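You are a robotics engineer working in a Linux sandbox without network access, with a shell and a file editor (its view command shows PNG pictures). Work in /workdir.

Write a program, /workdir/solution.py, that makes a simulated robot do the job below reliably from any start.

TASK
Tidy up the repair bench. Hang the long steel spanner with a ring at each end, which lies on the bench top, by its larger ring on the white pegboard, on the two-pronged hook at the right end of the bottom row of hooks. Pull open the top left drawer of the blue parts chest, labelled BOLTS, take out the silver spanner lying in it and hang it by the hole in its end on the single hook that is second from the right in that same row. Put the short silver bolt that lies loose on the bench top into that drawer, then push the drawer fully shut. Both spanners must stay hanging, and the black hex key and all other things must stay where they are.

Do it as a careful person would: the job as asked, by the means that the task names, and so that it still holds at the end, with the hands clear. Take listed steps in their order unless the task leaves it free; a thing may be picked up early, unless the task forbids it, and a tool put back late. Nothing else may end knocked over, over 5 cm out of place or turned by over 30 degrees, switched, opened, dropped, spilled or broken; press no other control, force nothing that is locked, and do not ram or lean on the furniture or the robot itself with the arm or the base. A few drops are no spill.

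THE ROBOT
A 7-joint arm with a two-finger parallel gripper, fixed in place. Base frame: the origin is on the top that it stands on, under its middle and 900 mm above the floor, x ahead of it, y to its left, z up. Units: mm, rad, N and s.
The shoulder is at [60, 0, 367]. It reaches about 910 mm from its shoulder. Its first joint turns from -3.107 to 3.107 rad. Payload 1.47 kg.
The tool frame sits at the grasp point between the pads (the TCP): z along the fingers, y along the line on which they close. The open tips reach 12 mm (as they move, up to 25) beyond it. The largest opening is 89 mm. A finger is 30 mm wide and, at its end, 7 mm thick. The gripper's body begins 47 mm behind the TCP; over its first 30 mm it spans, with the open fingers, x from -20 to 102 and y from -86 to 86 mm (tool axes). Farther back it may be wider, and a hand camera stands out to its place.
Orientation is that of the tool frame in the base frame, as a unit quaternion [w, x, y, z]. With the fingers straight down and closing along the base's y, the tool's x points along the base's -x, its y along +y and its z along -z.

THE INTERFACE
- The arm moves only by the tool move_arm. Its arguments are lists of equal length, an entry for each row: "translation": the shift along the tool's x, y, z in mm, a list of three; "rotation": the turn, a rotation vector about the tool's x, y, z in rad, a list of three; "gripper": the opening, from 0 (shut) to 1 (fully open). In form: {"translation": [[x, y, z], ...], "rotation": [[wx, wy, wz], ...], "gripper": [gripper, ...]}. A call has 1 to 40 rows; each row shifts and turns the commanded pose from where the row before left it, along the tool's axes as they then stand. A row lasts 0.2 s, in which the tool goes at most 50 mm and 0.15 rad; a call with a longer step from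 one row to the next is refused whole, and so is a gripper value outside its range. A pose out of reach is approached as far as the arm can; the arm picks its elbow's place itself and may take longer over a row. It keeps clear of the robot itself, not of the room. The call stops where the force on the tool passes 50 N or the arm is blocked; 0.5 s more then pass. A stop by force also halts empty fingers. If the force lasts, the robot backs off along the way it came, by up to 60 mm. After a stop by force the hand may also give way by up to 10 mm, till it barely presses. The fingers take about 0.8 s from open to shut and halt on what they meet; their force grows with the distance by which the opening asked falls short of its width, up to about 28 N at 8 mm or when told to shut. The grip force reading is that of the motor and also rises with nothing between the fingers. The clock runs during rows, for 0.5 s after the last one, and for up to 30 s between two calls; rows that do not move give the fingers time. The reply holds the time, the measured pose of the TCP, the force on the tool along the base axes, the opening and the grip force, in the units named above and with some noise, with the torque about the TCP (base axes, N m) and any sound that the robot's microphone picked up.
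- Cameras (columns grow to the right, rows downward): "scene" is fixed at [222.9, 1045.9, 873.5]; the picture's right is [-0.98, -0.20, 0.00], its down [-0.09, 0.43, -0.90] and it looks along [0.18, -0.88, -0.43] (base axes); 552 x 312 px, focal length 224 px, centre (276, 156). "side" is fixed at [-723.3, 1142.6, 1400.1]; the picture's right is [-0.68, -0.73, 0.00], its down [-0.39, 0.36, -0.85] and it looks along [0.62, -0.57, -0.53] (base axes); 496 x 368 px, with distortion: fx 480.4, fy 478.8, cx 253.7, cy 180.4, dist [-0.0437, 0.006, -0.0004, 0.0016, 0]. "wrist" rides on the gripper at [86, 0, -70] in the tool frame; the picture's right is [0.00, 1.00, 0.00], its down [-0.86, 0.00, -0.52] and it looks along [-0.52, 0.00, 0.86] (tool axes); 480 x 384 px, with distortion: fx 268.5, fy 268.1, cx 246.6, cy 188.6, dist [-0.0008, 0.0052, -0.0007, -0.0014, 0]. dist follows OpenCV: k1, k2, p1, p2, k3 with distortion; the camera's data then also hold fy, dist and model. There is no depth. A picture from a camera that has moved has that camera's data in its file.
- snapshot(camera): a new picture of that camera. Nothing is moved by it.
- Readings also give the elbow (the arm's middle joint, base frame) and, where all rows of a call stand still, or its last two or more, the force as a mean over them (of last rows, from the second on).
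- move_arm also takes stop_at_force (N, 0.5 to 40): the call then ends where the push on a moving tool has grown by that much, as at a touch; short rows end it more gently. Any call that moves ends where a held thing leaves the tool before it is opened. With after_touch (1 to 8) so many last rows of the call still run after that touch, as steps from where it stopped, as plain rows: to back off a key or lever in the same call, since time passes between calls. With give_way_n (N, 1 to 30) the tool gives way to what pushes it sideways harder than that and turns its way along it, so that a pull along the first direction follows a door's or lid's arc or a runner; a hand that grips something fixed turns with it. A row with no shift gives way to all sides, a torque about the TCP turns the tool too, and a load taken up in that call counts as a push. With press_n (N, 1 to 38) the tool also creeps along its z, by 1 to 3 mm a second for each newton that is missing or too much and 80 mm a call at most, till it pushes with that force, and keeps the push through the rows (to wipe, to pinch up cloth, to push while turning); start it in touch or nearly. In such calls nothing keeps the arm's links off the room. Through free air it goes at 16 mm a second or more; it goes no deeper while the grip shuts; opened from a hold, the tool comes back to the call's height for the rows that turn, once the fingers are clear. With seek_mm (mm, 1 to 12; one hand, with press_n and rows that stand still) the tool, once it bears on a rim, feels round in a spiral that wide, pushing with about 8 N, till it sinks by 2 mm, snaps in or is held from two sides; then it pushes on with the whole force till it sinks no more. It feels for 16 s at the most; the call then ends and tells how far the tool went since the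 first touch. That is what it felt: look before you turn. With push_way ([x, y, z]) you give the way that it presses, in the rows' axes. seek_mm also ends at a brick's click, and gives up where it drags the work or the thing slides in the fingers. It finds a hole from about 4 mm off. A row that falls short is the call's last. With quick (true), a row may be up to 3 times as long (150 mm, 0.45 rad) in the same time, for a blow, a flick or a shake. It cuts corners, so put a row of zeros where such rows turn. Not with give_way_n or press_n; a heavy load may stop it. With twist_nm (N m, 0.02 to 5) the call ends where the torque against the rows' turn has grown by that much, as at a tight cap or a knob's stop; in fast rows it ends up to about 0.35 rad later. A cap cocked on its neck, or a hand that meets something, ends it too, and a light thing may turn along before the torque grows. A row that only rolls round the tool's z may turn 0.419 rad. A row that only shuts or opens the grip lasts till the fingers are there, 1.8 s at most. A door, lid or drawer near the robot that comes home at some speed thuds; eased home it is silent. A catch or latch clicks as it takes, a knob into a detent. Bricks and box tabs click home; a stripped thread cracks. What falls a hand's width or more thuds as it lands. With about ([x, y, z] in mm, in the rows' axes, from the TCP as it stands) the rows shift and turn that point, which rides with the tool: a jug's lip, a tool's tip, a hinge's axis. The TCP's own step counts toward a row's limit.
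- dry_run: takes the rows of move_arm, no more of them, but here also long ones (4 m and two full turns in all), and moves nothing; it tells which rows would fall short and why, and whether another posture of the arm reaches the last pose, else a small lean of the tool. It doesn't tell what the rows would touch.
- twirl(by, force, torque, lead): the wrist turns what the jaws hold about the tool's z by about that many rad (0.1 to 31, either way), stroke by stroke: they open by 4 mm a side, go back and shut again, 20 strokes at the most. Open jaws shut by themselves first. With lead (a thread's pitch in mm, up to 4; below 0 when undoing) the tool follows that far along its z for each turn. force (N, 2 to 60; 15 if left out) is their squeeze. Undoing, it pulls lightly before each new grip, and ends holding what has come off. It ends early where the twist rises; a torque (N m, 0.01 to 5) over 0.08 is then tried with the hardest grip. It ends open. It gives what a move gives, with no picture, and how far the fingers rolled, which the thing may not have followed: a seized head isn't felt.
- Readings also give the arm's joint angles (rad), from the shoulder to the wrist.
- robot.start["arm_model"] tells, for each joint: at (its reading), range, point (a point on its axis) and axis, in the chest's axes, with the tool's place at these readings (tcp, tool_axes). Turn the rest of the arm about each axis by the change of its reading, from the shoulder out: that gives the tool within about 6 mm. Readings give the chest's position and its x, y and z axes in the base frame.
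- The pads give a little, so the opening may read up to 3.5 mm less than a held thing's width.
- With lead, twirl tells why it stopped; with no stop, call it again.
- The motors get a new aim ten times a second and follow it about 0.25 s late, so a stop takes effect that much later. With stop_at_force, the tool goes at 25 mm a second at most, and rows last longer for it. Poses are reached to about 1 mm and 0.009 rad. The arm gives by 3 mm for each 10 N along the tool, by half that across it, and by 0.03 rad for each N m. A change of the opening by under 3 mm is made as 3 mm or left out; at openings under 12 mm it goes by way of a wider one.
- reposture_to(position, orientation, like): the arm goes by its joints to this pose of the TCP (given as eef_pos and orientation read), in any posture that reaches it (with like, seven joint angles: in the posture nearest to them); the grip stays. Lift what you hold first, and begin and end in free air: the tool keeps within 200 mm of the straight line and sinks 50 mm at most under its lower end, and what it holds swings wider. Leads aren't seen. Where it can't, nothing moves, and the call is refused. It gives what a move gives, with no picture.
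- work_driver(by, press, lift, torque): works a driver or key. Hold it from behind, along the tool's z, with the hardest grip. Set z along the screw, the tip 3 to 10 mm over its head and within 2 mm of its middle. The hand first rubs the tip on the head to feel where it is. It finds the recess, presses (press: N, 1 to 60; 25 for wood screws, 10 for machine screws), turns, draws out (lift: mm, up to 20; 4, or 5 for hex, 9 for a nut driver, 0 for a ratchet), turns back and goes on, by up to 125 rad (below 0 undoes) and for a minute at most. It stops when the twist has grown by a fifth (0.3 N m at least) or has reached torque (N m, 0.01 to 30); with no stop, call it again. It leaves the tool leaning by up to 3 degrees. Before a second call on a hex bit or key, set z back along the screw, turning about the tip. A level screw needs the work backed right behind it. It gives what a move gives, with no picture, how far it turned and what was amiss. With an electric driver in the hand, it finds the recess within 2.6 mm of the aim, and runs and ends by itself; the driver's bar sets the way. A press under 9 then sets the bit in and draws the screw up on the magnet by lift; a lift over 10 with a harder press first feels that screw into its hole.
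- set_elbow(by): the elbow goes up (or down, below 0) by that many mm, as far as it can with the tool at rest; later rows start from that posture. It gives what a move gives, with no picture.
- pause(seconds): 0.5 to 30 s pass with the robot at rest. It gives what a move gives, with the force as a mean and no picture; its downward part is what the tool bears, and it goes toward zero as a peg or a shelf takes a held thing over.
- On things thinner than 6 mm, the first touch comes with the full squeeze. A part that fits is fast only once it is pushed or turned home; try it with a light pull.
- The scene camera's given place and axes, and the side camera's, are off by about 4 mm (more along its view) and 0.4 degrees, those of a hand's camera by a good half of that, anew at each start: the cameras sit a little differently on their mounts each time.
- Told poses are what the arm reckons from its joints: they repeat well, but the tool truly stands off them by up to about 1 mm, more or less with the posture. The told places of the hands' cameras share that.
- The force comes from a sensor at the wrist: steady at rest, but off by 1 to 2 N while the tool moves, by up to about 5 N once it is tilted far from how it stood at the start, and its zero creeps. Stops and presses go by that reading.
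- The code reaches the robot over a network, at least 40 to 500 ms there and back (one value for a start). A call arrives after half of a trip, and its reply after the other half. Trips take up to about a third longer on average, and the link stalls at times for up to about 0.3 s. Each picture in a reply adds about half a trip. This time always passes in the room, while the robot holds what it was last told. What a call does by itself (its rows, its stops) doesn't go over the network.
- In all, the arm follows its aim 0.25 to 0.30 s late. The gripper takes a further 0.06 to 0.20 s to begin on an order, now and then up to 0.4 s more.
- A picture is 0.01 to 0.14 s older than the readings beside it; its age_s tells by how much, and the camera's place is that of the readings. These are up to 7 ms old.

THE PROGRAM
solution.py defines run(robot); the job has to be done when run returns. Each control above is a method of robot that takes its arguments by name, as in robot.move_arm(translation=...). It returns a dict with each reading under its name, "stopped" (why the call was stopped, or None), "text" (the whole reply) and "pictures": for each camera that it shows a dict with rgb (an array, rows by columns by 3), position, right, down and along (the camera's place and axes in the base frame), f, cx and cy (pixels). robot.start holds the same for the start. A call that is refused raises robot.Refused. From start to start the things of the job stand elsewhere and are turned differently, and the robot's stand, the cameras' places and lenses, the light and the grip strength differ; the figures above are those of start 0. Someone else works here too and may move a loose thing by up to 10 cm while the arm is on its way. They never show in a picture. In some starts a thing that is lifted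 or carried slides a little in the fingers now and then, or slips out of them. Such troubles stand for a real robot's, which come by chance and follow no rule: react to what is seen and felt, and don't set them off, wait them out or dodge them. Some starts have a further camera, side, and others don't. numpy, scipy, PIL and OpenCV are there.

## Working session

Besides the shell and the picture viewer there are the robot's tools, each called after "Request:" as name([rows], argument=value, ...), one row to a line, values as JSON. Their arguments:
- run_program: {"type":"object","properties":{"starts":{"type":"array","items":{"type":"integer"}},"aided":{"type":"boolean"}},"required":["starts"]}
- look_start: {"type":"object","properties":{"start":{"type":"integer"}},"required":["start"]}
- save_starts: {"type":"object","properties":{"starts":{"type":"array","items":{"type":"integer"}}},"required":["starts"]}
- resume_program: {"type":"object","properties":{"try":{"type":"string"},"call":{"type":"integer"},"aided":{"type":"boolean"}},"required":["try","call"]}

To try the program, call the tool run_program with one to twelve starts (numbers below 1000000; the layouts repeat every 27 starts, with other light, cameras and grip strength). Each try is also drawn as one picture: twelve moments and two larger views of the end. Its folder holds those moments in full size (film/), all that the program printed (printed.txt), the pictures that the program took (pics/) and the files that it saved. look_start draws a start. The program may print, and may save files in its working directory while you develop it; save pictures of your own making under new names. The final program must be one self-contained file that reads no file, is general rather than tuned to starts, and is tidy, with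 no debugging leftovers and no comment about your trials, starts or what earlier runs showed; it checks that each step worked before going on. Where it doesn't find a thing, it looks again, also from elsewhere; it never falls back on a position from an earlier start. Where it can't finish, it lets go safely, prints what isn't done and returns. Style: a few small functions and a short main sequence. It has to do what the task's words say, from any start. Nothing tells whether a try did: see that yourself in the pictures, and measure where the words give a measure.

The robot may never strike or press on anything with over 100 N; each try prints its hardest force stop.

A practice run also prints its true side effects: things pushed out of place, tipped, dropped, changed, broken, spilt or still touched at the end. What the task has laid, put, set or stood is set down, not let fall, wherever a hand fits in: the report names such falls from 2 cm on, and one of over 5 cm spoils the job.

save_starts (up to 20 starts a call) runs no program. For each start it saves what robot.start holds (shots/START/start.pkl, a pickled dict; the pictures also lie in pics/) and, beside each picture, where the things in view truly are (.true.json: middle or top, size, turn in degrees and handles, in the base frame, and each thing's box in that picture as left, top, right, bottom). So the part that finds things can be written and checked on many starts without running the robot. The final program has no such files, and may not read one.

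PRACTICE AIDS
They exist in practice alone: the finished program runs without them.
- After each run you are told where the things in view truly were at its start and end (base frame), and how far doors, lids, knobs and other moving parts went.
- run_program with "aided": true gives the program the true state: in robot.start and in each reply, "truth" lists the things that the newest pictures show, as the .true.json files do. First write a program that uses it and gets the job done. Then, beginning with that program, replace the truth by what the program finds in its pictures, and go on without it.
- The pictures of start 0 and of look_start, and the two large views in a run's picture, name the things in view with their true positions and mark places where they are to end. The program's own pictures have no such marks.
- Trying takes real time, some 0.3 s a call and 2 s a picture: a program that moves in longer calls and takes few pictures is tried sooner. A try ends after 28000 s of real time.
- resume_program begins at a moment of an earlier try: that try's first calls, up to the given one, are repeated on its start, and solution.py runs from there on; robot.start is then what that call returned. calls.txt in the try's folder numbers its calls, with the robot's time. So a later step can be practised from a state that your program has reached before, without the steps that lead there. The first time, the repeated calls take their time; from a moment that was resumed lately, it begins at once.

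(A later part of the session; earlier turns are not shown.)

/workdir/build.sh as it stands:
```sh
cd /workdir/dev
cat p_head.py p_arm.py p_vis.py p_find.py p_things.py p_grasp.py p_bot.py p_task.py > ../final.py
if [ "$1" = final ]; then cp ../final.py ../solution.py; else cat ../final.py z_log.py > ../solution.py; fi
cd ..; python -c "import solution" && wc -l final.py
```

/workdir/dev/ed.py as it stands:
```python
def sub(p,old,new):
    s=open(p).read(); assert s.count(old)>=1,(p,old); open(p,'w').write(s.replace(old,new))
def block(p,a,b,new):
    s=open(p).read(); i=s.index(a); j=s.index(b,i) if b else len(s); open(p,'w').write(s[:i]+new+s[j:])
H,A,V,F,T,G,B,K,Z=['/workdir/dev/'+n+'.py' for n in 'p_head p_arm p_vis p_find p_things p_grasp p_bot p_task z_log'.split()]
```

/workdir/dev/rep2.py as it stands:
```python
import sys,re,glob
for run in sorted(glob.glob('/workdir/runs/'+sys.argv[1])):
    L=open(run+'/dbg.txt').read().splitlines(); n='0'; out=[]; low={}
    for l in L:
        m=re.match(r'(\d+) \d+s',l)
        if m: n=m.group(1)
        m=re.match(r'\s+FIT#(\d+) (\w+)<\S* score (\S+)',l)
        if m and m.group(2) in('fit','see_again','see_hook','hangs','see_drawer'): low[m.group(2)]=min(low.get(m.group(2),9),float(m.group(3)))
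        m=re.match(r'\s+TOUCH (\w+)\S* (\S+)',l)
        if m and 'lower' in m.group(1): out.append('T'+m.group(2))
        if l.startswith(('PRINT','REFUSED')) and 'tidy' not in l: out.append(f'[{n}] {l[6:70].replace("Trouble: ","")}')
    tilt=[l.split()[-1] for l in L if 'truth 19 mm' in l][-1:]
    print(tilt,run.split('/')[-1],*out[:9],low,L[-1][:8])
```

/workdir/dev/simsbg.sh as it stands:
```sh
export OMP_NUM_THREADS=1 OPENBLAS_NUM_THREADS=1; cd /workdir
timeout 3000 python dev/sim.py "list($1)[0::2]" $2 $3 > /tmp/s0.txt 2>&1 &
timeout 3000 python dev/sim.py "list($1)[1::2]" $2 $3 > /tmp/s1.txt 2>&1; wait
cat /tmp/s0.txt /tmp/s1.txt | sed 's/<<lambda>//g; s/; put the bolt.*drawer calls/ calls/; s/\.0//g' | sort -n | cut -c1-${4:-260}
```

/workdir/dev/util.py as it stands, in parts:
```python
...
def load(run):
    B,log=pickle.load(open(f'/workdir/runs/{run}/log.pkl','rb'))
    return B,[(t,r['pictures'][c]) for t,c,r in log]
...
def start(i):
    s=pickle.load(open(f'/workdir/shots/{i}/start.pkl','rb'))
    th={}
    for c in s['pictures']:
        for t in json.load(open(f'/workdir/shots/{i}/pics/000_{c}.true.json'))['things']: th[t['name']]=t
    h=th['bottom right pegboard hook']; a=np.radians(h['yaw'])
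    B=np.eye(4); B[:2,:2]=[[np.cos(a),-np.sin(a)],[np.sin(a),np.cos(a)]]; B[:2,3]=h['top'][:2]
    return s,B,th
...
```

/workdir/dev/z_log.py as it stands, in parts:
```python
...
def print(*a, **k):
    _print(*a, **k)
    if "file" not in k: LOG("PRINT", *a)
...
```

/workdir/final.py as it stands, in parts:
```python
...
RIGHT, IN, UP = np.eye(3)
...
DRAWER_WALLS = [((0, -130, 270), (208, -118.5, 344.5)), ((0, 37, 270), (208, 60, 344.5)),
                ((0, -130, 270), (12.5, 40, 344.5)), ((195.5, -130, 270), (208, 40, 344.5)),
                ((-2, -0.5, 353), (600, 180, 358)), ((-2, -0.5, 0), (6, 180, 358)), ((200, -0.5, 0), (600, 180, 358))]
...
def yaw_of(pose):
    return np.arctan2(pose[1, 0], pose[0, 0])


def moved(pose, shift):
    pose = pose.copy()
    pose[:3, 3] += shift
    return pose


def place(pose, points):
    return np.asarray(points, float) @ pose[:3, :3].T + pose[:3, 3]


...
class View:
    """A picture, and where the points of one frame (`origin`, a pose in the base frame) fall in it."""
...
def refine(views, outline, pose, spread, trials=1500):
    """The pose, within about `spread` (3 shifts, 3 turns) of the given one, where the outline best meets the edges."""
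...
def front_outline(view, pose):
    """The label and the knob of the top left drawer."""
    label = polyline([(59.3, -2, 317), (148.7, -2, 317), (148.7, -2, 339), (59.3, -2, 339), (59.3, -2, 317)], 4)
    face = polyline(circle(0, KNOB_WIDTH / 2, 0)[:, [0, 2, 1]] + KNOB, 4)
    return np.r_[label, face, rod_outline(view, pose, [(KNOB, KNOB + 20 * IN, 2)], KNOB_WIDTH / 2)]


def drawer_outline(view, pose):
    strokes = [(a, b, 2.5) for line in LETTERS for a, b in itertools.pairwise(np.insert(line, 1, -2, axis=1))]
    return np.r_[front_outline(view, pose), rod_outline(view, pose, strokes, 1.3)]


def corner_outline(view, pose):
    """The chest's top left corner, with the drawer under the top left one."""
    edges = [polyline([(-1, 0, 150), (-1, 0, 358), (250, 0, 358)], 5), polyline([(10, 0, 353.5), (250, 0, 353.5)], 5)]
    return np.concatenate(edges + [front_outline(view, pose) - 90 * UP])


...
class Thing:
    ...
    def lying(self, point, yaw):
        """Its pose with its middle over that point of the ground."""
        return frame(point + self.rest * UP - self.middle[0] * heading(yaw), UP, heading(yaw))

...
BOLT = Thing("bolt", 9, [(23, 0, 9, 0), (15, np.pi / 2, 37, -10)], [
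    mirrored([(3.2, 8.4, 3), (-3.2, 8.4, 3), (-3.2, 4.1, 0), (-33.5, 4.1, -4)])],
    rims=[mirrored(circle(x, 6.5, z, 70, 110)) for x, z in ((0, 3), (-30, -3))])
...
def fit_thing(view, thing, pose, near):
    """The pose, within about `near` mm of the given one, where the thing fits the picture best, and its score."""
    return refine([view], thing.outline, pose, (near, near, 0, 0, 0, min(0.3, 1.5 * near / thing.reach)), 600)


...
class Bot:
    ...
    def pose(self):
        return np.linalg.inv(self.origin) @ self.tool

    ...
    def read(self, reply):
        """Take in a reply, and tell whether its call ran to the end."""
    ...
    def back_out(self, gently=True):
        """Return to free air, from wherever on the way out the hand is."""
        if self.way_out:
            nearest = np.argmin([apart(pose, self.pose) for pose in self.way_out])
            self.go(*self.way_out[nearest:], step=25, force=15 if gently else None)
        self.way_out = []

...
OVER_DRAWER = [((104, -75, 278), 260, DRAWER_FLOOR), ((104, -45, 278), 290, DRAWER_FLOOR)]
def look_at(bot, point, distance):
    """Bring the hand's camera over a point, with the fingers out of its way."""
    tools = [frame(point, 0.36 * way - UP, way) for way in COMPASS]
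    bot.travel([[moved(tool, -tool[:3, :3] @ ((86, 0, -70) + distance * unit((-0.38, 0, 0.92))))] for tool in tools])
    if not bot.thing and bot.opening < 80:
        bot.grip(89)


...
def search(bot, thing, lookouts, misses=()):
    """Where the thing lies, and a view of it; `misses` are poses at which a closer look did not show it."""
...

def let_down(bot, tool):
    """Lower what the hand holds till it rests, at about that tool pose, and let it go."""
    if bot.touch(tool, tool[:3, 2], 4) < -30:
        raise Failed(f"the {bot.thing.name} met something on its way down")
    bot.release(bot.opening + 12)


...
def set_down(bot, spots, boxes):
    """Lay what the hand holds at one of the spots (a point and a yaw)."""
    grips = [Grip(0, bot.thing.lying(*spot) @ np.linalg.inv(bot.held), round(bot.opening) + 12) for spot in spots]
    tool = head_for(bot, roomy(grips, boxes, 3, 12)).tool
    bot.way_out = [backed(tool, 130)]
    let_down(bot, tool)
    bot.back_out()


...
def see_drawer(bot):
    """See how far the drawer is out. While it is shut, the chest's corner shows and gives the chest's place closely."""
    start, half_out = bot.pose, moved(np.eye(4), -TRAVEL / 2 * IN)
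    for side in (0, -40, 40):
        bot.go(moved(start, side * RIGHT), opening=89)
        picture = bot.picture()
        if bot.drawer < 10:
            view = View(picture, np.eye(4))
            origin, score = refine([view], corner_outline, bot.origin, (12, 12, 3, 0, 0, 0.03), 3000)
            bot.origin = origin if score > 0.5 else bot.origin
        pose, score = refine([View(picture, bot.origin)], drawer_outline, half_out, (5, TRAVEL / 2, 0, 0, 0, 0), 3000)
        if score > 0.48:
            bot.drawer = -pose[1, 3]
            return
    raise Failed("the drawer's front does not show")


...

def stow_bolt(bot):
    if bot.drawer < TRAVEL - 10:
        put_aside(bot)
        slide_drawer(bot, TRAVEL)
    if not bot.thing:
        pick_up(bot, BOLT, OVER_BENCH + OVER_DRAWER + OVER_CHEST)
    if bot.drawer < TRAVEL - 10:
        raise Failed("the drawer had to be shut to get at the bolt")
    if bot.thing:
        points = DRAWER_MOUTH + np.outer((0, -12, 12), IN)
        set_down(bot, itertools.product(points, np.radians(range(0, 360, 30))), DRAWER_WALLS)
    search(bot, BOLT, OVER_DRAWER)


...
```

```bash
cd /workdir && cmp final.py solution.py && cat > dev/expo.py <<'EOF'
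import sys,pickle,glob,os,cv2,numpy as np
rows=[]
def stats(n,pic):
    im=np.asarray(pic['rgb']); g=im.astype(np.float32).mean(-1)
    fing=np.r_[g[290:330,85:110].ravel(),g[290:330,385:410].ravel()]
    noise=np.median(np.abs(g-cv2.medianBlur(g,3)))
    lap=np.percentile(np.abs(cv2.Laplacian(g,-1)),99.5)/np.percentile(np.hypot(cv2.Sobel(g,-1,1,0),cv2.Sobel(g,-1,0,1)),99.5)
    rows.append((n,n%27,(im.min(-1)>245).mean(),np.median(g),np.percentile(g,90),np.median(fing),np.std(g-cv2.GaussianBlur(g,(0,0),1.5)),noise,lap))
for d in sorted(glob.glob('shots/*'),key=lambda d:int(d[6:])):
    stats(int(d[6:]),pickle.load(open(d+'/start.pkl','rb'))['pictures']['wrist'])
if not os.path.exists('dev/expo_runs.pkl'):
    pickle.dump([(int(f.split('start')[1].split('/')[0]),pickle.load(open(f,'rb'))['start']['pictures']['wrist']) for f in sorted(glob.glob('runs/019_*/log.pkl')+glob.glob('runs/02[01]_*/log.pkl'))],open('dev/expo_runs.pkl','wb'))
for n,p in pickle.load(open('dev/expo_runs.pkl','rb')): stats(n,p)
A=np.array(sorted(set(rows))); print(len(A))
for name,c,sg in (('saturated',2,-1),('median hi',3,-1),('p90 lo',4,1),('noise',7,-1),('soft',8,1)):
    print(name,[(int(r[0]),round(r[c],2)) for r in A[np.argsort(sg*A[:,c])[:9]].tolist()],'median',np.median(A[:,c]).round(2))
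EOF
python dev/expo.py
```

```text
88
saturated [(109, 0.2), (34, 0.07), (117, 0.06), (3, 0.02), (16, 0.01), (114, 0.01), (219, 0.01), (205, 0.01), (47, 0.01)] median 0.0
median hi [(109, 187.0), (16, 157.67), (34, 157.67), (219, 157.67), (58, 154.0), (205, 153.67), (25, 153.0), (8, 149.33), (55, 149.0)] median 128.0
p90 lo [(29, 155.0), (1, 165.67), (37, 170.33), (30, 174.0), (35, 174.33), (22, 174.33), (12, 174.67), (200, 176.67), (214, 180.0)] median 206.5
noise [(11, 1.0), (16, 1.0), (24, 1.0), (49, 1.0), (112, 1.0), (214, 1.0), (200, 1.0), (114, 1.0), (213, 1.0)] median 0.67
soft [(201, 0.1), (207, 0.1), (215, 0.1), (208, 0.11), (202, 0.11), (209, 0.12), (33, 0.12), (36, 0.12), (39, 0.12)] median 0.19
```

```bash
cd /workdir && sed -i "s/^V={.*/V={'letters.006':(letters,.006),'letters0':(letters,0)}/" dev/t_corner.py && python dev/t_corner.py && cat > dev/t_stow.py <<'EOF'
import sys,pickle,glob; sys.path.insert(0,'/workdir')
from final import *
np.set_printoptions(precision=2,suppress=True,linewidth=200)
out=[]
for f in sorted(glob.glob('/workdir/runs/019_*/log.pkl')+glob.glob('/workdir/runs/02[01]_*/log.pkl')):
    S=pickle.load(open(f,'rb'))
    c=[c for c in S['calls'] if c[2].startswith('move<touch') and c[7]=='bolt']
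    if not c: continue
    n,name,who,k,r,origin,dr,th,held=c[-1]
    T=np.eye(4); T[:3]=np.c_[Rotation.from_quat(np.roll(r['orientation'],-1)).as_matrix(),r['eef_pos']]
    P=np.linalg.inv(origin)@T@held; P=BOLT.lying(place(P,BOLT.middle)*(1,1,0)+278*UP,yaw_of(P))
    m,who,origin,tool,lens,r=[v for v in S['views'] if v[0]>n][0]
    pic=dict(r['pictures']['wrist']); pic['position']=pic['position']+tool[:3,:3]@lens
    v=View(pic,origin); Q,s=fit_thing(v,BOLT,P,8)
    empty=max(fit_thing(v,BOLT,moved(P,(d,0,0)),8)[1] for d in (-50,50))
    print(f.split('/')[-2],'%.2f'%s,'empty %.2f'%empty,(Q-P)[:2,3])
EOF
python dev/t_stow.py
```

```text
letters.006 mean [-0.19, 0.53, 0.67, -0.14, 0.86] sd [0.47, 0.66, 0.55, 0.25, 0.07] max [1.1, 2.0, 1.9, 0.5, 1.0] min score 0.61 109 [-0.8  0.1  0.7 -0.4  0.6]
letters0  mean [0.18, 0.8, 0.59, 0.22, 0.85] sd [0.52, 0.6, 0.53, 0.31, 0.07] max [1.3, 2.1, 1.8, 1.0, 1.0] min score 0.61 109 [-0.4  0.7  0.6 -0.   0.6]
019_start43 0.61 empty 0.01 [-2.15 -2.76]
019_start44 0.60 empty 0.02 [-1.55  4.22]
019_start45 0.66 empty 0.01 [-0.47  0.15]
019_start46 0.58 empty 0.04 [ 1.08 -2.96]
019_start47 0.72 empty 0.05 [0.51 2.29]
019_start48 0.59 empty 0.02 [-0.46  0.77]
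019_start49 0.62 empty 0.04 [0.33 1.88]
019_start51 0.66 empty 0.01 [0.59 0.54]
019_start52 0.45 empty 0.02 [ 0.35 -5.59]
020_start49 0.58 empty 0.04 [-0.63  2.89]
020_start50 0.75 empty 0.06 [0.69 1.65]
020_start53 0.72 empty 0.02 [ 0.74 -0.97]
020_start54 0.63 empty 0.04 [1.36 3.44]
020_start55 0.65 empty 0.04 [1.24 2.39]
020_start56 0.68 empty 0.04 [-1.23 -2.98]
020_start57 0.69 empty 0.05 [-0.51  2.48]
020_start58 0.85 empty 0.06 [1.22 0.01]
020_start59 0.54 empty 0.02 [ 0.32 -3.14]
020_start60 0.71 empty 0.05 [0.03 3.46]
021_start108 0.79 empty 0.05 [1.68 1.68]
021_start109 0.48 empty 0.01 [ 2.7 -5.8]
021_start110 0.70 empty 0.02 [1.36 1.62]
021_start111 0.73 empty 0.06 [1.52 2.96]
021_start112 0.65 empty 0.06 [1.42 1.77]
021_start113 0.69 empty 0.01 [-1.17 -2.61]
021_start114 0.80 empty 0.06 [0.89 0.64]
021_start115 0.69 empty 0.02 [-3.77 -2.01]
021_start116 0.75 empty 0.06 [1.33 1.69]
021_start117 0.73 empty 0.04 [-0.36  2.51]
```

```bash
cd /workdir && python - <<'EOF'
exec(open('/workdir/dev/ed.py').read())
sub(F,'''    """The chest's top left corner, with the drawer under the top left one."""''','''    """The chest's top left corner, with the top left drawer, shut, and the one under it."""''')
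sub(F,"edges + [front_outline(view, pose) - 90 * UP]","edges + [drawer_outline(view, pose), front_outline(view, pose) - 90 * UP]")
sub(K,"See how far the drawer is out. While it is shut, the chest's corner shows and gives the chest's place closely.","See how far the drawer is out. The first look, while it is still shut, also gives the chest's place closely.")
sub(K,"""        if bot.drawer < 10:
            view = View(picture, np.eye(4))
            origin, score = refine([view], corner_outline, bot.origin, (12, 12, 3, 0, 0, 0.03), 3000)
""","""        if not bot.drawer:
            view = View(picture, np.eye(4))
            origin, score = refine([view], corner_outline, bot.origin, (12, 12, 3, 0, 0, 0.006), 3000)
""")
sub(K,'''    """Lay what the hand holds at one of the spots (a point and a yaw)."""''','''    """Lay what the hand holds at one of the spots (a point and a yaw), and return its pose."""''')
sub(K,"""    let_down(bot, tool)
    bot.back_out()
""","""    let_down(bot, tool)
    bot.back_out()
    return tool @ bot.held
""")
sub(K,"""        set_down(bot, itertools.product(points, np.radians(range(0, 360, 30))), DRAWER_WALLS)
    search(bot, BOLT, OVER_DRAWER)
""","""        pose = set_down(bot, itertools.product(points, np.radians(range(0, 360, 30))), DRAWER_WALLS)
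        look_at(bot, *OVER_DRAWER[0][:2])
        if fit_thing(bot.view(), BOLT, pose, 8)[1] < 0.3:
            search(bot, BOLT, OVER_DRAWER)
""")
sub(K,"""def stow_bolt(bot):
""",'''def stow_bolt(bot):
    """Lay the bolt in the open drawer, and see that it lies there."""
''')
EOF
sh build.sh && sed -n '/^def stow_bolt/,/^# ---/p;/^def see_drawer/,/^def slide/p' final.py && sh dev/simsbg.sh '[0,1,3,4,9,11]' 1 0 160 | head -20
```

```text
1380 final.py
def see_drawer(bot):
    """See how far the drawer is out. The first look, while it is still shut, also gives the chest's place closely."""
    start, half_out = bot.pose, moved(np.eye(4), -TRAVEL / 2 * IN)
    for side in (0, -40, 40):
        bot.go(moved(start, side * RIGHT), opening=89)
        picture = bot.picture()
        if not bot.drawer:
            view = View(picture, np.eye(4))
            origin, score = refine([view], corner_outline, bot.origin, (12, 12, 3, 0, 0, 0.006), 3000)
            bot.origin = origin if score > 0.5 else bot.origin
        pose, score = refine([View(picture, bot.origin)], drawer_outline, half_out, (5, TRAVEL / 2, 0, 0, 0, 0), 3000)
        if score > 0.48:
            bot.drawer = -pose[1, 3]
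            return
    raise Failed("the drawer's front does not show")


def slide_drawer(bot, goal):
def stow_bolt(bot):
    """Lay the bolt in the open drawer, and see that it lies there."""
    if bot.drawer < TRAVEL - 10:
        put_aside(bot)
        slide_drawer(bot, TRAVEL)
    if not bot.thing:
        pick_up(bot, BOLT, OVER_BENCH + OVER_DRAWER + OVER_CHEST)
    if bot.drawer < TRAVEL - 10:
        raise Failed("the drawer had to be shut to get at the bolt")
    if bot.thing:
        points = DRAWER_MOUTH + np.outer((0, -12, 12), IN)
        pose = set_down(bot, itertools.product(points, np.radians(range(0, 360, 30))), DRAWER_WALLS)
        look_at(bot, *OVER_DRAWER[0][:2])
        if fit_thing(bot.view(), BOLT, pose, 8)[1] < 0.3:
            search(bot, BOLT, OVER_DRAWER)


# ---------------------------------------------------------------- the job
0 1 base [419, -230] OK calls 133 rep 23 t 285 cpu 37 clr (18, 'box 6 ball 17', 'move<take_deeply<take_spanner<hang') {'r': -256, 's': -75, 'b': -275}
1 1 base [-331, -281] OK calls 134 rep 26 t 295 cpu 53 clr (4, 'box stand ball 7', 'follow<travel<head_for<pick_up') {'r': -256, 's': -137, 'b': -73}
3 1 base [419, -231] OK calls 136 rep 31 t 289 cpu 38 clr (18, 'box 6 ball 17', 'move<take_deeply<take_spanner<hang') {'r': -256, 's': -75, 'b': -221}
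4 1 base [-331, -280] OK calls 116 rep 21 t 251 cpu 32 clr (18, 'box 6 ball 17', 'move<go<back_out<take_deeply') {'r': -256, 's': -98, 'b': -289}
9 1 base [-331, -281] OK calls 137 rep 29 t 287 cpu 62 clr (18, 'box 6 ball 17', 'move<go<back_out<take_deeply') {'r': -256, 's': -109, 'b': -300} dragx1
11 1 base [-331, -281] OK calls 129 rep 26 t 278 cpu 43 clr (18, 'box 6 ball 17', 'move<take_deeply<take_spanner<hang') {'r': -256, 's': -193, 'b': -295}
```

Request:
run_program(starts=[109,201,207,215,202], aided=true)

```text
start 109: the program ran to its end; ended at 475 s after 185 calls; force stops 0; side effects: none; picture: runs/027_start109/film.png
truly, at the start (base frame, mm): 19 mm ring spanner middle [300.0, 79.0, 3.0], turned 0.0 degrees; bottom right pegboard hook top [368.0, 421.0, 723.0], turned 0.0 degrees; bolts drawer middle [435.0, 360.0, 297.0], slid to 0.0 (shut 0.0, open 120.0); spanner middle [436.0, 335.0, 284.0], turned 0.0 degrees; bottom third pegboard hook top [114.0, 428.0, 723.0], turned 0.0 degrees; axle bolt middle [257.0, 264.0, 9.0], turned -26.0 degrees; inner tube box middle [200.0, 429.0, 588.0], turned 0.0 degrees
truly, at the end (base frame, mm): 19 mm ring spanner middle [357.0, 419.0, 633.0], turned 178.0 degrees; bottom right pegboard hook top [368.0, 421.0, 723.0], turned 0.0 degrees; bolts drawer middle [435.0, 360.0, 297.0], slid to 0.0 (shut 0.0, open 120.0); spanner middle [115.0, 409.0, 641.0], turned -81.0 degrees; bottom third pegboard hook top [114.0, 428.0, 723.0], turned 0.0 degrees; axle bolt middle [434.0, 353.0, 289.0], turned 90.0 degrees; caps drawer middle [435.0, 360.0, 207.0], slid to 0.0 (shut 0.0, open 120.0); nuts drawer middle [630.0, 360.0, 297.0], slid to 0.0 (shut 0.0, open 120.0); links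 drawer middle [630.0, 360.0, 207.0], slid to 0.0 (shut 0.0, open 120.0); spokes drawer middle [435.0, 360.0, 117.0], slid to 0.0 (shut 0.0, open 120.0); pads drawer middle [630.0, 360.0, 117.0], slid to 0.0 (shut 0.0, open 120.0); stem spacer middle [435.0, 330.0, 16.0], turned 108.0 degrees; spacers drawer middle [435.0, 360.0, 28.0], slid to 0.0 (shut 0.0, open 120.0); stem spacer middle [385.0, 330.0, 16.0], turned 75.0 degrees; stem spacer middle [485.0, 330.0, 16.0], turned 105.0 degrees; inner tube box middle [200.0, 429.0, 588.0], turned 0.0 degrees
truly, parts that move: bolts drawer slides from 0 (shut) to 120 (open) mm: 0 at the start, 0 to 120 on the way, 0 at the end; caps drawer slides from 0 (shut) to 120 (open) mm: 0 at the start, 0 to 0 on the way, 0 at the end; spokes drawer slides from 0 (shut) to 120 (open) mm: 0 at the start, 0 to 0 on the way, 0 at the end; nuts drawer slides from 0 (shut) to 120 (open) mm: 0 at the start, 0 to 0 on the way, 0 at the end; spacers drawer slides from 0 (shut) to 120 (open) mm: 0 at the start, 0 to 0 on the way, 0 at the end; links drawer slides from 0 (shut) to 120 (open) mm: 0 at the start, 0 to 0 on the way, 0 at the end; pads drawer slides from 0 (shut) to 120 (open) mm: 0 at the start, 0 to 0 on the way, 0 at the end; bearings drawer slides from 0 (shut) to 120 (open) mm: 0 at the start, 0 to 0 on the way, 0 at the end
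Trouble: the ring spanner slipped out of the fingers
The bench is tidy.

start 201: the program ran to its end; ended at 1078 s after 337 calls; force stops 0; side effects: none; picture: runs/027_start201/film.png
truly, at the start (base frame, mm): 19 mm ring spanner middle [268.0, -156.0, 3.0], turned -45.0 degrees; bottom right pegboard hook top [558.0, 37.0, 723.0], turned -45.0 degrees; bolts drawer middle [562.0, -53.0, 297.0], slid to 0.0 (shut 0.0, open 120.0); bottom third pegboard hook top [383.0, 222.0, 723.0], turned -45.0 degrees; axle bolt middle [318.0, 40.0, 9.0], turned -101.0 degrees; bolts drawer top [548.0, -67.0, 278.0], turned -45.0 degrees; inner tube box middle [445.0, 162.0, 588.0], turned -45.0 degrees; brake pads box middle [360.0, 247.0, 558.0], turned -45.0 degrees; 15 mm ring spanner middle [437.0, 168.0, 848.0], turned -45.0 degrees; 13 mm ring spanner middle [563.0, 42.0, 854.0], turned -45.0 degrees; 10 mm ring spanner middle [222.0, 383.0, 662.0], turned -45.0 degrees
truly, at the end (base frame, mm): 19 mm ring spanner middle [546.0, 39.0, 634.0], turned 137.0 degrees; bottom right pegboard hook top [558.0, 37.0, 723.0], turned -45.0 degrees; bolts drawer middle [562.0, -53.0, 297.0], slid to 0.0 (shut 0.0, open 120.0); spanner middle [370.0, 207.0, 642.0], turned -123.0 degrees; bottom third pegboard hook top [383.0, 222.0, 723.0], turned -45.0 degrees; axle bolt middle [549.0, -65.0, 289.0], turned -135.0 degrees; bolts drawer top [548.0, -67.0, 278.0], turned -45.0 degrees; caps drawer middle [562.0, -53.0, 207.0], slid to -0.0 (shut 0.0, open 120.0); nuts drawer middle [700.0, -191.0, 297.0], slid to 0.0 (shut 0.0, open 120.0); links drawer middle [700.0, -191.0, 207.0], slid to 0.0 (shut 0.0, open 120.0); spokes drawer middle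 [562.0, -53.0, 117.0], slid to 0.0 (shut 0.0, open 120.0); pads drawer middle [700.0, -191.0, 117.0], slid to 0.0 (shut 0.0, open 120.0); stem spacer middle [541.0, -74.0, 16.0], turned 63.0 degrees; spacers drawer middle [562.0, -53.0, 28.0], slid to 0.0 (shut 0.0, open 120.0); stem spacer middle [506.0, -39.0, 16.0], turned 30.0 degrees; stem spacer middle [576.0, -110.0, 16.0], turned 60.0 degrees
truly, parts that move: bolts drawer slides from 0 (shut) to 120 (open) mm: 0 at the start, 0 to 120 on the way, 0 at the end; caps drawer slides from 0 (shut) to 120 (open) mm: 0 at the start, 0 to 0 on the way, -0 at the end; spokes drawer slides from 0 (shut) to 120 (open) mm: 0 at the start, 0 to 0 on the way, 0 at the end; nuts drawer slides from 0 (shut) to 120 (open) mm: 0 at the start, 0 to 0 on the way, 0 at the end; spacers drawer slides from 0 (shut) to 120 (open) mm: 0 at the start, 0 to 0 on the way, 0 at the end; links drawer slides from 0 (shut) to 120 (open) mm: 0 at the start, 0 to 0 on the way, 0 at the end; pads drawer slides from 0 (shut) to 120 (open) mm: 0 at the start, 0 to 0 on the way, 0 at the end; bearings drawer slides from 0 (shut) to 120 (open) mm: 0 at the start, 0 to 0 on the way, 0 at the end
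Trouble: the ring spanner slipped out of the fingers
Trouble: the ring spanner slipped out of the fingers
Trouble: the ring spanner slipped out of the fingers
Trouble: the ring spanner slipped out of the fingers
Trouble: the ring spanner slipped out of the fingers
Trouble: the ring spanner slipped out of the fingers
Trouble: the ring spanner does not lie as it seemed to
Trouble: the ring spanner does not lie as it seemed to
Trouble: the ring spanner was not found
The bench is tidy.

start 207: the program ran to its end; ended at 462 s after 172 calls; force stops 0; side effects: none; picture: runs/027_start207/film.png
truly, at the start (base frame, mm): 19 mm ring spanner middle [339.0, 298.0, 3.0], turned -135.0 degrees; bottom right pegboard hook top [532.0, 8.0, 723.0], turned -135.0 degrees; bolts drawer middle [442.0, 4.0, 297.0], slid to 0.0 (shut 0.0, open 120.0); bottom third pegboard hook top [717.0, 182.0, 723.0], turned -135.0 degrees; axle bolt middle [393.0, 448.0, 9.0], turned -139.0 degrees; nuts drawer middle [304.0, -134.0, 297.0], slid to 0.0 (shut 0.0, open 120.0); 13 mm ring spanner middle [537.0, 3.0, 854.0], turned -135.0 degrees; inner tube box middle [657.0, 121.0, 588.0], turned -135.0 degrees; links drawer middle [304.0, -134.0, 207.0], slid to 0.0 (shut 0.0, open 120.0); caps drawer middle [442.0, 4.0, 207.0], slid to 0.0 (shut 0.0, open 120.0); washers drawer middle [166.0, -272.0, 297.0], slid to 0.0 (shut 0.0, open 120.0)
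truly, at the end (base frame, mm): 19 mm ring spanner middle [525.0, 1.0, 634.0], turned 48.0 degrees; bottom right pegboard hook top [532.0, 8.0, 723.0], turned -135.0 degrees; bolts drawer middle [442.0, 4.0, 297.0], slid to 0.0 (shut 0.0, open 120.0); spanner middle [703.0, 196.0, 642.0], turned 145.0 degrees; bottom third pegboard hook top [717.0, 182.0, 723.0], turned -135.0 degrees; axle bolt middle [421.0, 29.0, 289.0], turned -75.0 degrees; caps drawer middle [442.0, 4.0, 207.0], slid to 0.0 (shut 0.0, open 120.0); nuts drawer middle [304.0, -134.0, 297.0], slid to 0.0 (shut 0.0, open 120.0); links drawer middle [304.0, -134.0, 207.0], slid to 0.0 (shut 0.0, open 120.0); spokes drawer middle [442.0, 4.0, 117.0], slid to 0.0 (shut 0.0, open 120.0); pads drawer middle [304.0, -134.0, 117.0], slid to 0.0 (shut 0.0, open 120.0); stem spacer middle [421.0, 25.0, 16.0], turned -27.0 degrees; spacers drawer middle [442.0, 4.0, 28.0], slid to 0.0 (shut 0.0, open 120.0); stem spacer middle [456.0, 60.0, 16.0], turned -60.0 degrees; stem spacer middle [385.0, -11.0, 16.0], turned -30.0 degrees; inner tube box middle [657.0, 121.0, 588.0], turned -135.0 degrees
truly, parts that move: bolts drawer slides from 0 (shut) to 120 (open) mm: 0 at the start, 0 to 120 on the way, 0 at the end; nuts drawer slides from 0 (shut) to 120 (open) mm: 0 at the start, 0 to 0 on the way, 0 at the end; links drawer slides from 0 (shut) to 120 (open) mm: 0 at the start, 0 to 0 on the way, 0 at the end; caps drawer slides from 0 (shut) to 120 (open) mm: 0 at the start, 0 to 0 on the way, 0 at the end; washers drawer slides from 0 (shut) to 120 (open) mm: 0 at the start, 0 to 0 on the way, 0 at the end; spokes drawer slides from 0 (shut) to 120 (open) mm: 0 at the start, 0 to 0 on the way, 0 at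 the end; spacers drawer slides from 0 (shut) to 120 (open) mm: 0 at the start, 0 to 0 on the way, 0 at the end; pads drawer slides from 0 (shut) to 120 (open) mm: 0 at the start, 0 to 0 on the way, 0 at the end
The bench is tidy.

start 215: the program ran to its end; ended at 516 s after 180 calls; force stops 0; side effects: none; picture: runs/027_start215/film.png
truly, at the start (base frame, mm): 19 mm ring spanner middle [268.0, -156.0, 3.0], turned -45.0 degrees; bottom right pegboard hook top [558.0, 37.0, 723.0], turned -45.0 degrees; bolts drawer middle [562.0, -53.0, 297.0], slid to 0.0 (shut 0.0, open 120.0); bottom third pegboard hook top [383.0, 222.0, 723.0], turned -45.0 degrees; axle bolt middle [242.0, -79.0, 9.0], turned -166.0 degrees; inner tube box middle [445.0, 162.0, 588.0], turned -45.0 degrees; brake pads box middle [360.0, 247.0, 558.0], turned -45.0 degrees; 13 mm ring spanner middle [563.0, 42.0, 854.0], turned -45.0 degrees; 15 mm ring spanner middle [437.0, 168.0, 848.0], turned -45.0 degrees; caps drawer middle [562.0, -53.0, 207.0], slid to 0.0 (shut 0.0, open 120.0); nuts drawer middle [700.0, -191.0, 297.0], slid to 0.0 (shut 0.0, open 120.0)
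truly, at the end (base frame, mm): 19 mm ring spanner middle [551.0, 44.0, 633.0], turned 136.0 degrees; bottom right pegboard hook top [558.0, 37.0, 723.0], turned -45.0 degrees; bolts drawer middle [562.0, -53.0, 297.0], slid to 0.0 (shut 0.0, open 120.0); spanner middle [370.0, 206.0, 642.0], turned -106.0 degrees; bottom third pegboard hook top [383.0, 222.0, 723.0], turned -45.0 degrees; axle bolt middle [552.0, -65.0, 289.0], turned -165.0 degrees; caps drawer middle [562.0, -53.0, 207.0], slid to 0.0 (shut 0.0, open 120.0); nuts drawer middle [700.0, -191.0, 297.0], slid to 0.0 (shut 0.0, open 120.0); links drawer middle [700.0, -191.0, 207.0], slid to 0.0 (shut 0.0, open 120.0); spokes drawer middle [562.0, -53.0, 117.0], slid to 0.0 (shut 0.0, open 120.0); pads drawer middle [700.0, -191.0, 117.0], slid to 0.0 (shut 0.0, open 120.0); stem spacer middle [541.0, -74.0, 16.0], turned 63.0 degrees; spacers drawer middle [562.0, -53.0, 28.0], slid to 0.0 (shut 0.0, open 120.0); stem spacer middle [576.0, -110.0, 16.0], turned 60.0 degrees; stem spacer middle [506.0, -39.0, 16.0], turned 30.0 degrees; inner tube box middle [445.0, 162.0, 588.0], turned -45.0 degrees
truly, parts that move: bolts drawer slides from 0 (shut) to 120 (open) mm: 0 at the start, 0 to 120 on the way, 0 at the end; caps drawer slides from 0 (shut) to 120 (open) mm: 0 at the start, 0 to 0 on the way, 0 at the end; nuts drawer slides from 0 (shut) to 120 (open) mm: 0 at the start, 0 to 0 on the way, 0 at the end; spokes drawer slides from 0 (shut) to 120 (open) mm: 0 at the start, 0 to 0 on the way, 0 at the end; spacers drawer slides from 0 (shut) to 120 (open) mm: 0 at the start, 0 to 0 on the way, 0 at the end; links drawer slides from 0 (shut) to 120 (open) mm: 0 at the start, 0 to 0 on the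 way, 0 at the end; pads drawer slides from 0 (shut) to 120 (open) mm: 0 at the start, 0 to 0 on the way, 0 at the end; bearings drawer slides from 0 (shut) to 120 (open) mm: 0 at the start, 0 to 0 on the way, 0 at the end
Trouble: the ring spanner does not show where it was
Trouble: the ring spanner does not lie as it seemed to
The bench is tidy.

start 202: the program ran to its end; ended at 493 s after 182 calls; force stops 0; side effects: none; picture: runs/027_start202/film.png
truly, at the start (base frame, mm): 19 mm ring spanner middle [339.0, 298.0, 3.0], turned -135.0 degrees; bottom right pegboard hook top [532.0, 8.0, 723.0], turned -135.0 degrees; bolts drawer middle [442.0, 4.0, 297.0], slid to 0.0 (shut 0.0, open 120.0); bottom third pegboard hook top [717.0, 182.0, 723.0], turned -135.0 degrees; axle bolt middle [460.0, 389.0, 9.0], turned -34.0 degrees; inner tube box middle [657.0, 121.0, 588.0], turned -135.0 degrees; 13 mm ring spanner middle [537.0, 3.0, 854.0], turned -135.0 degrees; nuts drawer middle [304.0, -134.0, 297.0], slid to 0.0 (shut 0.0, open 120.0); caps drawer middle [442.0, 4.0, 207.0], slid to 0.0 (shut 0.0, open 120.0); 15 mm ring spanner middle [663.0, 129.0, 848.0], turned -135.0 degrees; brake pads box middle [742.0, 206.0, 558.0], turned -135.0 degrees; links drawer middle [304.0, -134.0, 207.0], slid to 0.0 (shut 0.0, open 120.0)
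truly, at the end (base frame, mm): 19 mm ring spanner middle [522.0, 1.0, 634.0], turned 43.0 degrees; bottom right pegboard hook top [532.0, 8.0, 723.0], turned -135.0 degrees; bolts drawer middle [442.0, 4.0, 297.0], slid to 0.0 (shut 0.0, open 120.0); spanner middle [705.0, 195.0, 641.0], turned 127.0 degrees; bottom third pegboard hook top [717.0, 182.0, 723.0], turned -135.0 degrees; axle bolt middle [426.0, 20.0, 289.0], turned -46.0 degrees; caps drawer middle [442.0, 4.0, 207.0], slid to 0.0 (shut 0.0, open 120.0); nuts drawer middle [304.0, -134.0, 297.0], slid to 0.0 (shut 0.0, open 120.0); links drawer middle [304.0, -134.0, 207.0], slid to 0.0 (shut 0.0, open 120.0); spokes drawer middle [442.0, 4.0, 117.0], slid to 0.0 (shut 0.0, open 120.0); pads drawer middle [304.0, -134.0, 117.0], slid to 0.0 (shut 0.0, open 120.0); stem spacer middle [421.0, 25.0, 16.0], turned -27.0 degrees; spacers drawer middle [442.0, 4.0, 28.0], slid to 0.0 (shut 0.0, open 120.0); stem spacer middle [456.0, 60.0, 16.0], turned -60.0 degrees; stem spacer middle [385.0, -11.0, 16.0], turned -30.0 degrees; inner tube box middle [657.0, 121.0, 588.0], turned -135.0 degrees
truly, parts that move: bolts drawer slides from 0 (shut) to 120 (open) mm: 0 at the start, 0 to 120 on the way, 0 at the end; nuts drawer slides from 0 (shut) to 120 (open) mm: 0 at the start, 0 to 0 on the way, 0 at the end; caps drawer slides from 0 (shut) to 120 (open) mm: 0 at the start, 0 to 0 on the way, 0 at the end; links drawer slides from 0 (shut) to 120 (open) mm: 0 at the start, 0 to 0 on the way, 0 at the end; spokes drawer slides from 0 (shut) to 120 (open) mm: 0 at the start, 0 to 0 on the way, 0 at the end; spacers drawer slides from 0 (shut) to 120 (open) mm: 0 at the start, 0 to 0 on the way, 0 at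 the end; pads drawer slides from 0 (shut) to 120 (open) mm: 0 at the start, 0 to 0 on the way, 0 at the end; bearings drawer slides from 0 (shut) to 120 (open) mm: 0 at the start, 0 to 0 on the way, 0 at the end
Trouble: the fingers missed the ring spanner
The bench is tidy.
```

```bash
cd /workdir && python dev/rep2.py '027_*' | cut -c1-420 && grep -B1 'PRINT.*slipped' runs/027_start201/dbg.txt | grep -v 'PRINT\|^--' | cut -c1-110; grep -n 'close_on\|CAND ring\|truth 19\|PRINT\|<straddle score' runs/027_start201/dbg.txt | cut -d: -f2- | cut -c1-120 | uniq | awk '/PRINT.*slipped/{k++} k>=6' | head -60
```

```text
['1'] 027_start109 [18] the ring spanner slipped out of the fingers T0.4 T2.4 {'fit': 0.45, 'see_again': 0.59, 'see_hook': 0.37, 'hangs': 0.52, 'see_drawer': 0.63} cpu 85.9
['2'] 027_start201 [32] the ring spanner slipped out of the fingers [47] the ring spanner slipped out of the fingers [62] the ring spanner slipped out of the fingers [94] the ring spanner slipped out of the fingers [114] the ring spanner slipped out of the fingers [144] the ring spanner slipped out of the fingers [151] the ring spanner does not lie as it seemed to [158] the ring spanner does not lie as it seemed to [
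['1'] 027_start202 [15] the fingers missed the ring spanner T-1.0 T-0.0 {'fit': 0.36, 'see_again': 0.52, 'see_hook': 0.44, 'hangs': 0.54, 'see_drawer': 0.81} cpu 81.3
['3'] 027_start207 T-1.1 T-0.6 {'fit': 0.42, 'see_again': 0.51, 'see_hook': 0.38, 'hangs': 0.5, 'see_drawer': 0.75} cpu 67.8
['2'] 027_start215 [25] the ring spanner does not show where it was [35] the ring spanner does not lie as it seemed to T-2.3 T-0.2 {'fit': 0.4, 'see_again': 0.12, 'see_hook': 0.4, 'hangs': 0.51, 'see_drawer': 0.75} cpu 100.
32 104s follow<travel R [ -12.2 -207.2  196. ] F [-0.3 -0.3 -0.2] op 0.0 19.2 [0.5, -0.6, -1.2, 2.7, -0.7, 1.1
47 147s move<go 17 [ -52.5 -216.5   60.7] F [ 0.2 -0.1 -0.2] op 0.0 22.0  stopped in row 4: the held thing lef
62 193s move<go 17 [ -58.4 -272.2   60.4] F [-0.1  0.1 -0.5] op 0.0 22.1  stopped in row 6: the held thing lef
94 290s follow<travel R [ 23.  -65.9 437.1] F [ 0.2 -0.2  0.8] op 0.0 19.4 [0.2, -0.8, -0.7, 2.5, 0.3, 1.1, -1
114 348s move<go 40 [ -38.6 -162.9   63.3] F [ 0.4 -0.4  0.1] op 0.0 21.5  stopped in row 5: the held thing le
144 446s move<go 11 [ -59.5 -332.2   88.5] F [-0.1 -0.3  0.2] op 0.0 21.9  stopped in row 7: the held thing le
PRINT Trouble: the ring spanner slipped out of the fingers
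     truth 19 mm ring spanner [ -58.  -354.9    2. ] 3 91
   CAND ring spanner | [ -57.7 -276.5    3. ] yaw 91.2 0.76 | [278.8  20.2   3. ] yaw 7.4 0.54 | [165.2  20.2   3. ] yaw
     truth 19 mm ring spanner [ -58.  -354.9    2. ] 3 91
   CAND ring spanner | [ -61.1 -276.7    3. ] yaw 93.7 0.93 | [ -59.7 -275.     3. ] yaw 167.7 0.48 | [-392.4   48.     
     truth 19 mm ring spanner [ -58.  -354.9    2. ] 3 91
   FIT#44 <genexpr><straddle score 0.47 at [ -53.8 -433.8    3. ] yaw -87.2 d [ 2.6 -1.1  0. ] [0.  0.  0.6]
   FIT#45 <genexpr><straddle score 0.48 at [ -60.9 -275.4    3. ] yaw 92.0 d [-3.   2.2  0. ] [ 0.   0.  -0.2]
PRINT Trouble: the ring spanner does not lie as it seemed to
     truth 19 mm ring spanner [ -58.  -354.9    2. ] 3 91
   CAND ring spanner | [ -57.7 -274.5    3. ] yaw 91.2 0.82 | [-278.8 -176.4    3. ] yaw 135.6 0.48 | [276.8  20.2   3. 
     truth 19 mm ring spanner [ -58.  -354.9    2. ] 3 91
   CAND ring spanner | [ -61.1 -276.7    3. ] yaw 93.7 0.94 | [ -59.7 -275.     3. ] yaw 167.7 0.50 | [-396.4   50.     
     truth 19 mm ring spanner [ -58.  -354.9    2. ] 3 91
   FIT#50 <genexpr><straddle score 0.57 at [ -61.1 -275.3    3. ] yaw 92.3 d [-4.5  2.7  0. ] [0.  0.  0.4]
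   FIT#51 <genexpr><straddle score 0.58 at [ -54.6 -433.6    3. ] yaw -87.6 d [ 3.8 -1.3  0. ] [0.  0.  0.5]
PRINT Trouble: the ring spanner does not lie as it seemed to
     truth 19 mm ring spanner [ -58.  -354.9    2. ] 3 91
   CAND ring spanner | [ -61.1 -274.7    3. ] yaw 93.7 0.85 | [-165.2 -285.6    3. ] yaw -44.4 0.47 | [276.8  20.2   3. 
     truth 19 mm ring spanner [ -58.  -354.9    2. ] 3 91
   CAND ring spanner | [ -61.1 -274.7    3. ] yaw 93.7 0.93 | [ -59.7 -275.     3. ] yaw 167.7 0.48 | [-392.4   46.     
     truth 19 mm ring spanner [ -58.  -354.9    2. ] 3 91
   CAND ring spanner | [ -61.1 -274.7    3. ] yaw 93.7 0.68 | [ -59.9 -274.4    3. ] yaw 162.7 0.44 | [ -60.5 -276.2    
     truth 19 mm ring spanner [ -58.  -354.9    2. ] 3 91
   CAND ring spanner | [-267.2 -121.6    3. ] yaw -44.4 0.42 | [-157.2 -231.6    3. ] yaw -44.4 0.42 | [-659.4 -268.5   
     truth 19 mm ring spanner [ -58.  -354.9    2. ] 3 91
   CAND ring spanner | [ -59.7 -276.5    3. ] yaw 91.2 0.67 | [ -59.7 -275.     3. ] yaw 167.7 0.48 | [  67.5 -371.8    
     truth 19 mm ring spanner [ -58.  -354.9    2. ] 3 91
   CAND ring spanner | [-10.4   6.6 361. ] yaw -177.5 0.42 | [113.5  10.  361. ] yaw 180.0 0.41 | [176.4   6.6 361. ] ya
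PRINT Trouble: the ring spanner was not found
     truth 19 mm ring spanner [ -58.  -354.9    2. ] 3 91
   CAND ring spanner | [ -63.1 -276.7    3. ] yaw 93.7 0.85 | [-274.8 -184.4    3. ] yaw 135.6 0.48 | [161.2  18.2   3. 
     truth 19 mm ring spanner [ -58.  -354.9    2. ] 3 91
   FIT#66 <genexpr><straddle score 0.58 at [ -54.7 -431.6    3. ] yaw -87.9 d [-1.2 -1.4  0. ] [ 0.   0.  -0.3]
   FIT#67 <genexpr><straddle score 0.54 at [ -60.6 -271.9    3. ] yaw 92.4 d [2.  0.7 0. ] [ 0.  0. -0.]
     truth 19 mm ring spanner [ -58.  -354.9    2. ] 3 91
   FIT#68 see_again<straddle score 0.59 at [ -54.6 -435.1    3. ] yaw -87.6 d [ 3.5 -0.   0. ] [0.  0.  0.3]
189 627s grip<close_on 1 [ -58.7 -342.3   25.8] F [-0.5  0.1  1.9] op 12.0 26.7  
     truth 19 mm ring spanner [ -29.1 -382.7    2. ] 0 91
203 667s grip<close_on 1 [ -29.3 -419.9    9.3] F [-0.1 -0.3  0.6] op 12.0 26.8  
     truth 19 mm ring spanner [ 99.2  55.  672. ] 180 4
     truth 19 mm ring spanner [-27.4  56.4 676. ] 182 6
     truth 19 mm ring spanner [ 23.5  53.3 691. ] 180 39
     truth 19 mm ring spanner [ 28.9 138.9 634. ] 182 2
     truth 19 mm ring spanner [ 29.6 138.1 634. ] 182 2
     truth 19 mm ring spanner [ 27.5 133.1 633.9] 182 2
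   FIT#92 <genexpr><straddle score 0.72 at [147.2  17.5 283. ] yaw 52.2 d [2.7 1.3 0. ] [0.  0.  0.8]
   FIT#93 <genexpr><straddle score 0.53 at [ 53.5 -99.6 283. ] yaw -129.2 d [-2.5 -1.6  0. ] [ 0.   0.  -0.7]
     truth 19 mm ring spanner [ 27.5 133.1 633.9] 182 2
   FIT#94 see_again<straddle score 0.50 at [144.4  15.2 283. ] yaw 52.9 d [-3.6  0.8  0. ] [0.  0.  0.7]
265 852s grip<close_on 1 [ 84.2 -64.2 305.8] F [-0.4 -0.1  0.2] op 14.8 26.9  
     truth 19 mm ring spanner [ 27.5 133.1 633.9] 182 2
277 892s grip<close_on 1 [-20.7  23.9 368.7] F [ 0.2 -0.1  0.4] op 12.4 26.6  
     truth 19 mm ring spanner [ 27.5 133.1 633.9] 182 2
   FIT#110 <genexpr><straddle score 0.71 at [-142.7  -16.3    9. ] yaw 125.0 d [ 0.4 -1.4  0. ] [0.  0.  4.2]
   FIT#111 <genexpr><straddle score 0.46 at [-123.4  -41.3    9. ] yaw -44.8 d [0.7 5.1 0. ] [ 0.   0.  14.4]
     truth 19 mm ring spanner [ 27.5 133.1 633.9] 182 2
   FIT#112 see_again<straddle score 0.64 at [-142.   -16.3    9. ] yaw 124.2 d [-0.5 -0.5  0. ] [ 0.   0.  -0.8]
311 991s grip<close_on 1 [-128.8  -34.8   25.9] F [0.  0.  0.2] op 10.0 27.7  
     truth 19 mm ring spanner [ 27.5 133.1 633.9] 182 2
```

```bash
cd /workdir && mkdir -p dev/bak027 && cp dev/p_*.py dev/bak027/ && sh build.sh final && cmp final.py solution.py && md5sum solution.py && grep -n 'open(\|pickle\|truth\|LOG\|debug' solution.py; grep -n '^import\|^from' solution.py; grep -c '.\{121,\}' solution.py; grep -n '#' solution.py | grep -v -- '-----' | cut -c1-150
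```

```text
1380 final.py
51289209a6c82c129c447756b3adab52  solution.py
677:def way_into_open(thing, pose, cluttered, boxes):
704:    return grips + roomy(clear(drags(thing, pose, way_into_open(thing, pose, cluttered, boxes))), boxes, 3, 40)
7:import collections
8:import contextlib
9:import functools
10:import itertools
12:import cv2
13:import numpy as np
14:from scipy import ndimage
15:from scipy.spatial.transform import Rotation
0
17:# The furniture, in mm from the front left foot of the parts chest. Boxes are two opposite corners.
21:BENCH_TOP = ((-730, -480, 0), (625, 200, 0))  # where things may lie, also standing out over the edge
23:ON_BENCH = [((-2, -4, 0), (600, 210, 362)),                                     # chest
24:            *(((x - 11, -28, 15), (x + 11, 0, 310)) for x in (104, 299, 494)),  # its knobs
25:            ((-765, 70, 0), (-190, 210, 125))]                                  # cartons along the wall
26:WALLS = [((-765, 95, 500), (80, 210, 1000)),                                    # pegboard and what is on it
30:# The BOLTS drawer: its knob and the strokes (x, z) of its name when it is shut, and its shape when it is pulled out.
45:# A hook: the middle between the bends of its prongs, how far they are to each side of it, and their length.
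46:# A ring goes over the raised tip at one of the `tilts` to it, and is left `depth` mm behind the bend.
133:        self.low[[3, 5]] = 0.65, 0.2  # the elbow and the wrist stay a little bent
578:# A way to straddle a thing, close on its `width` and go `onward`. A stroke closes only so far, on its way to an `end`.
581:# A thing that is out of reach is dragged toward an open place. The hand's roll and lean for that, in degrees.
586:# A spanner that lies flat can only be nipped with the finger tips. To be held firmly, it is laid with its ring so far
587:# out over an edge, and taken again so far from its ring.
590:# A point on an edge, the way out over it, the height at which a spanner is brought, and the hand's way to free air.
801:        self.thing = self.taken = self.held = None  # what the hand holds, and its pose in the hand at first and now
935:# Places to look from: the point looked at, the camera's distance, and the surface that is searched.
```

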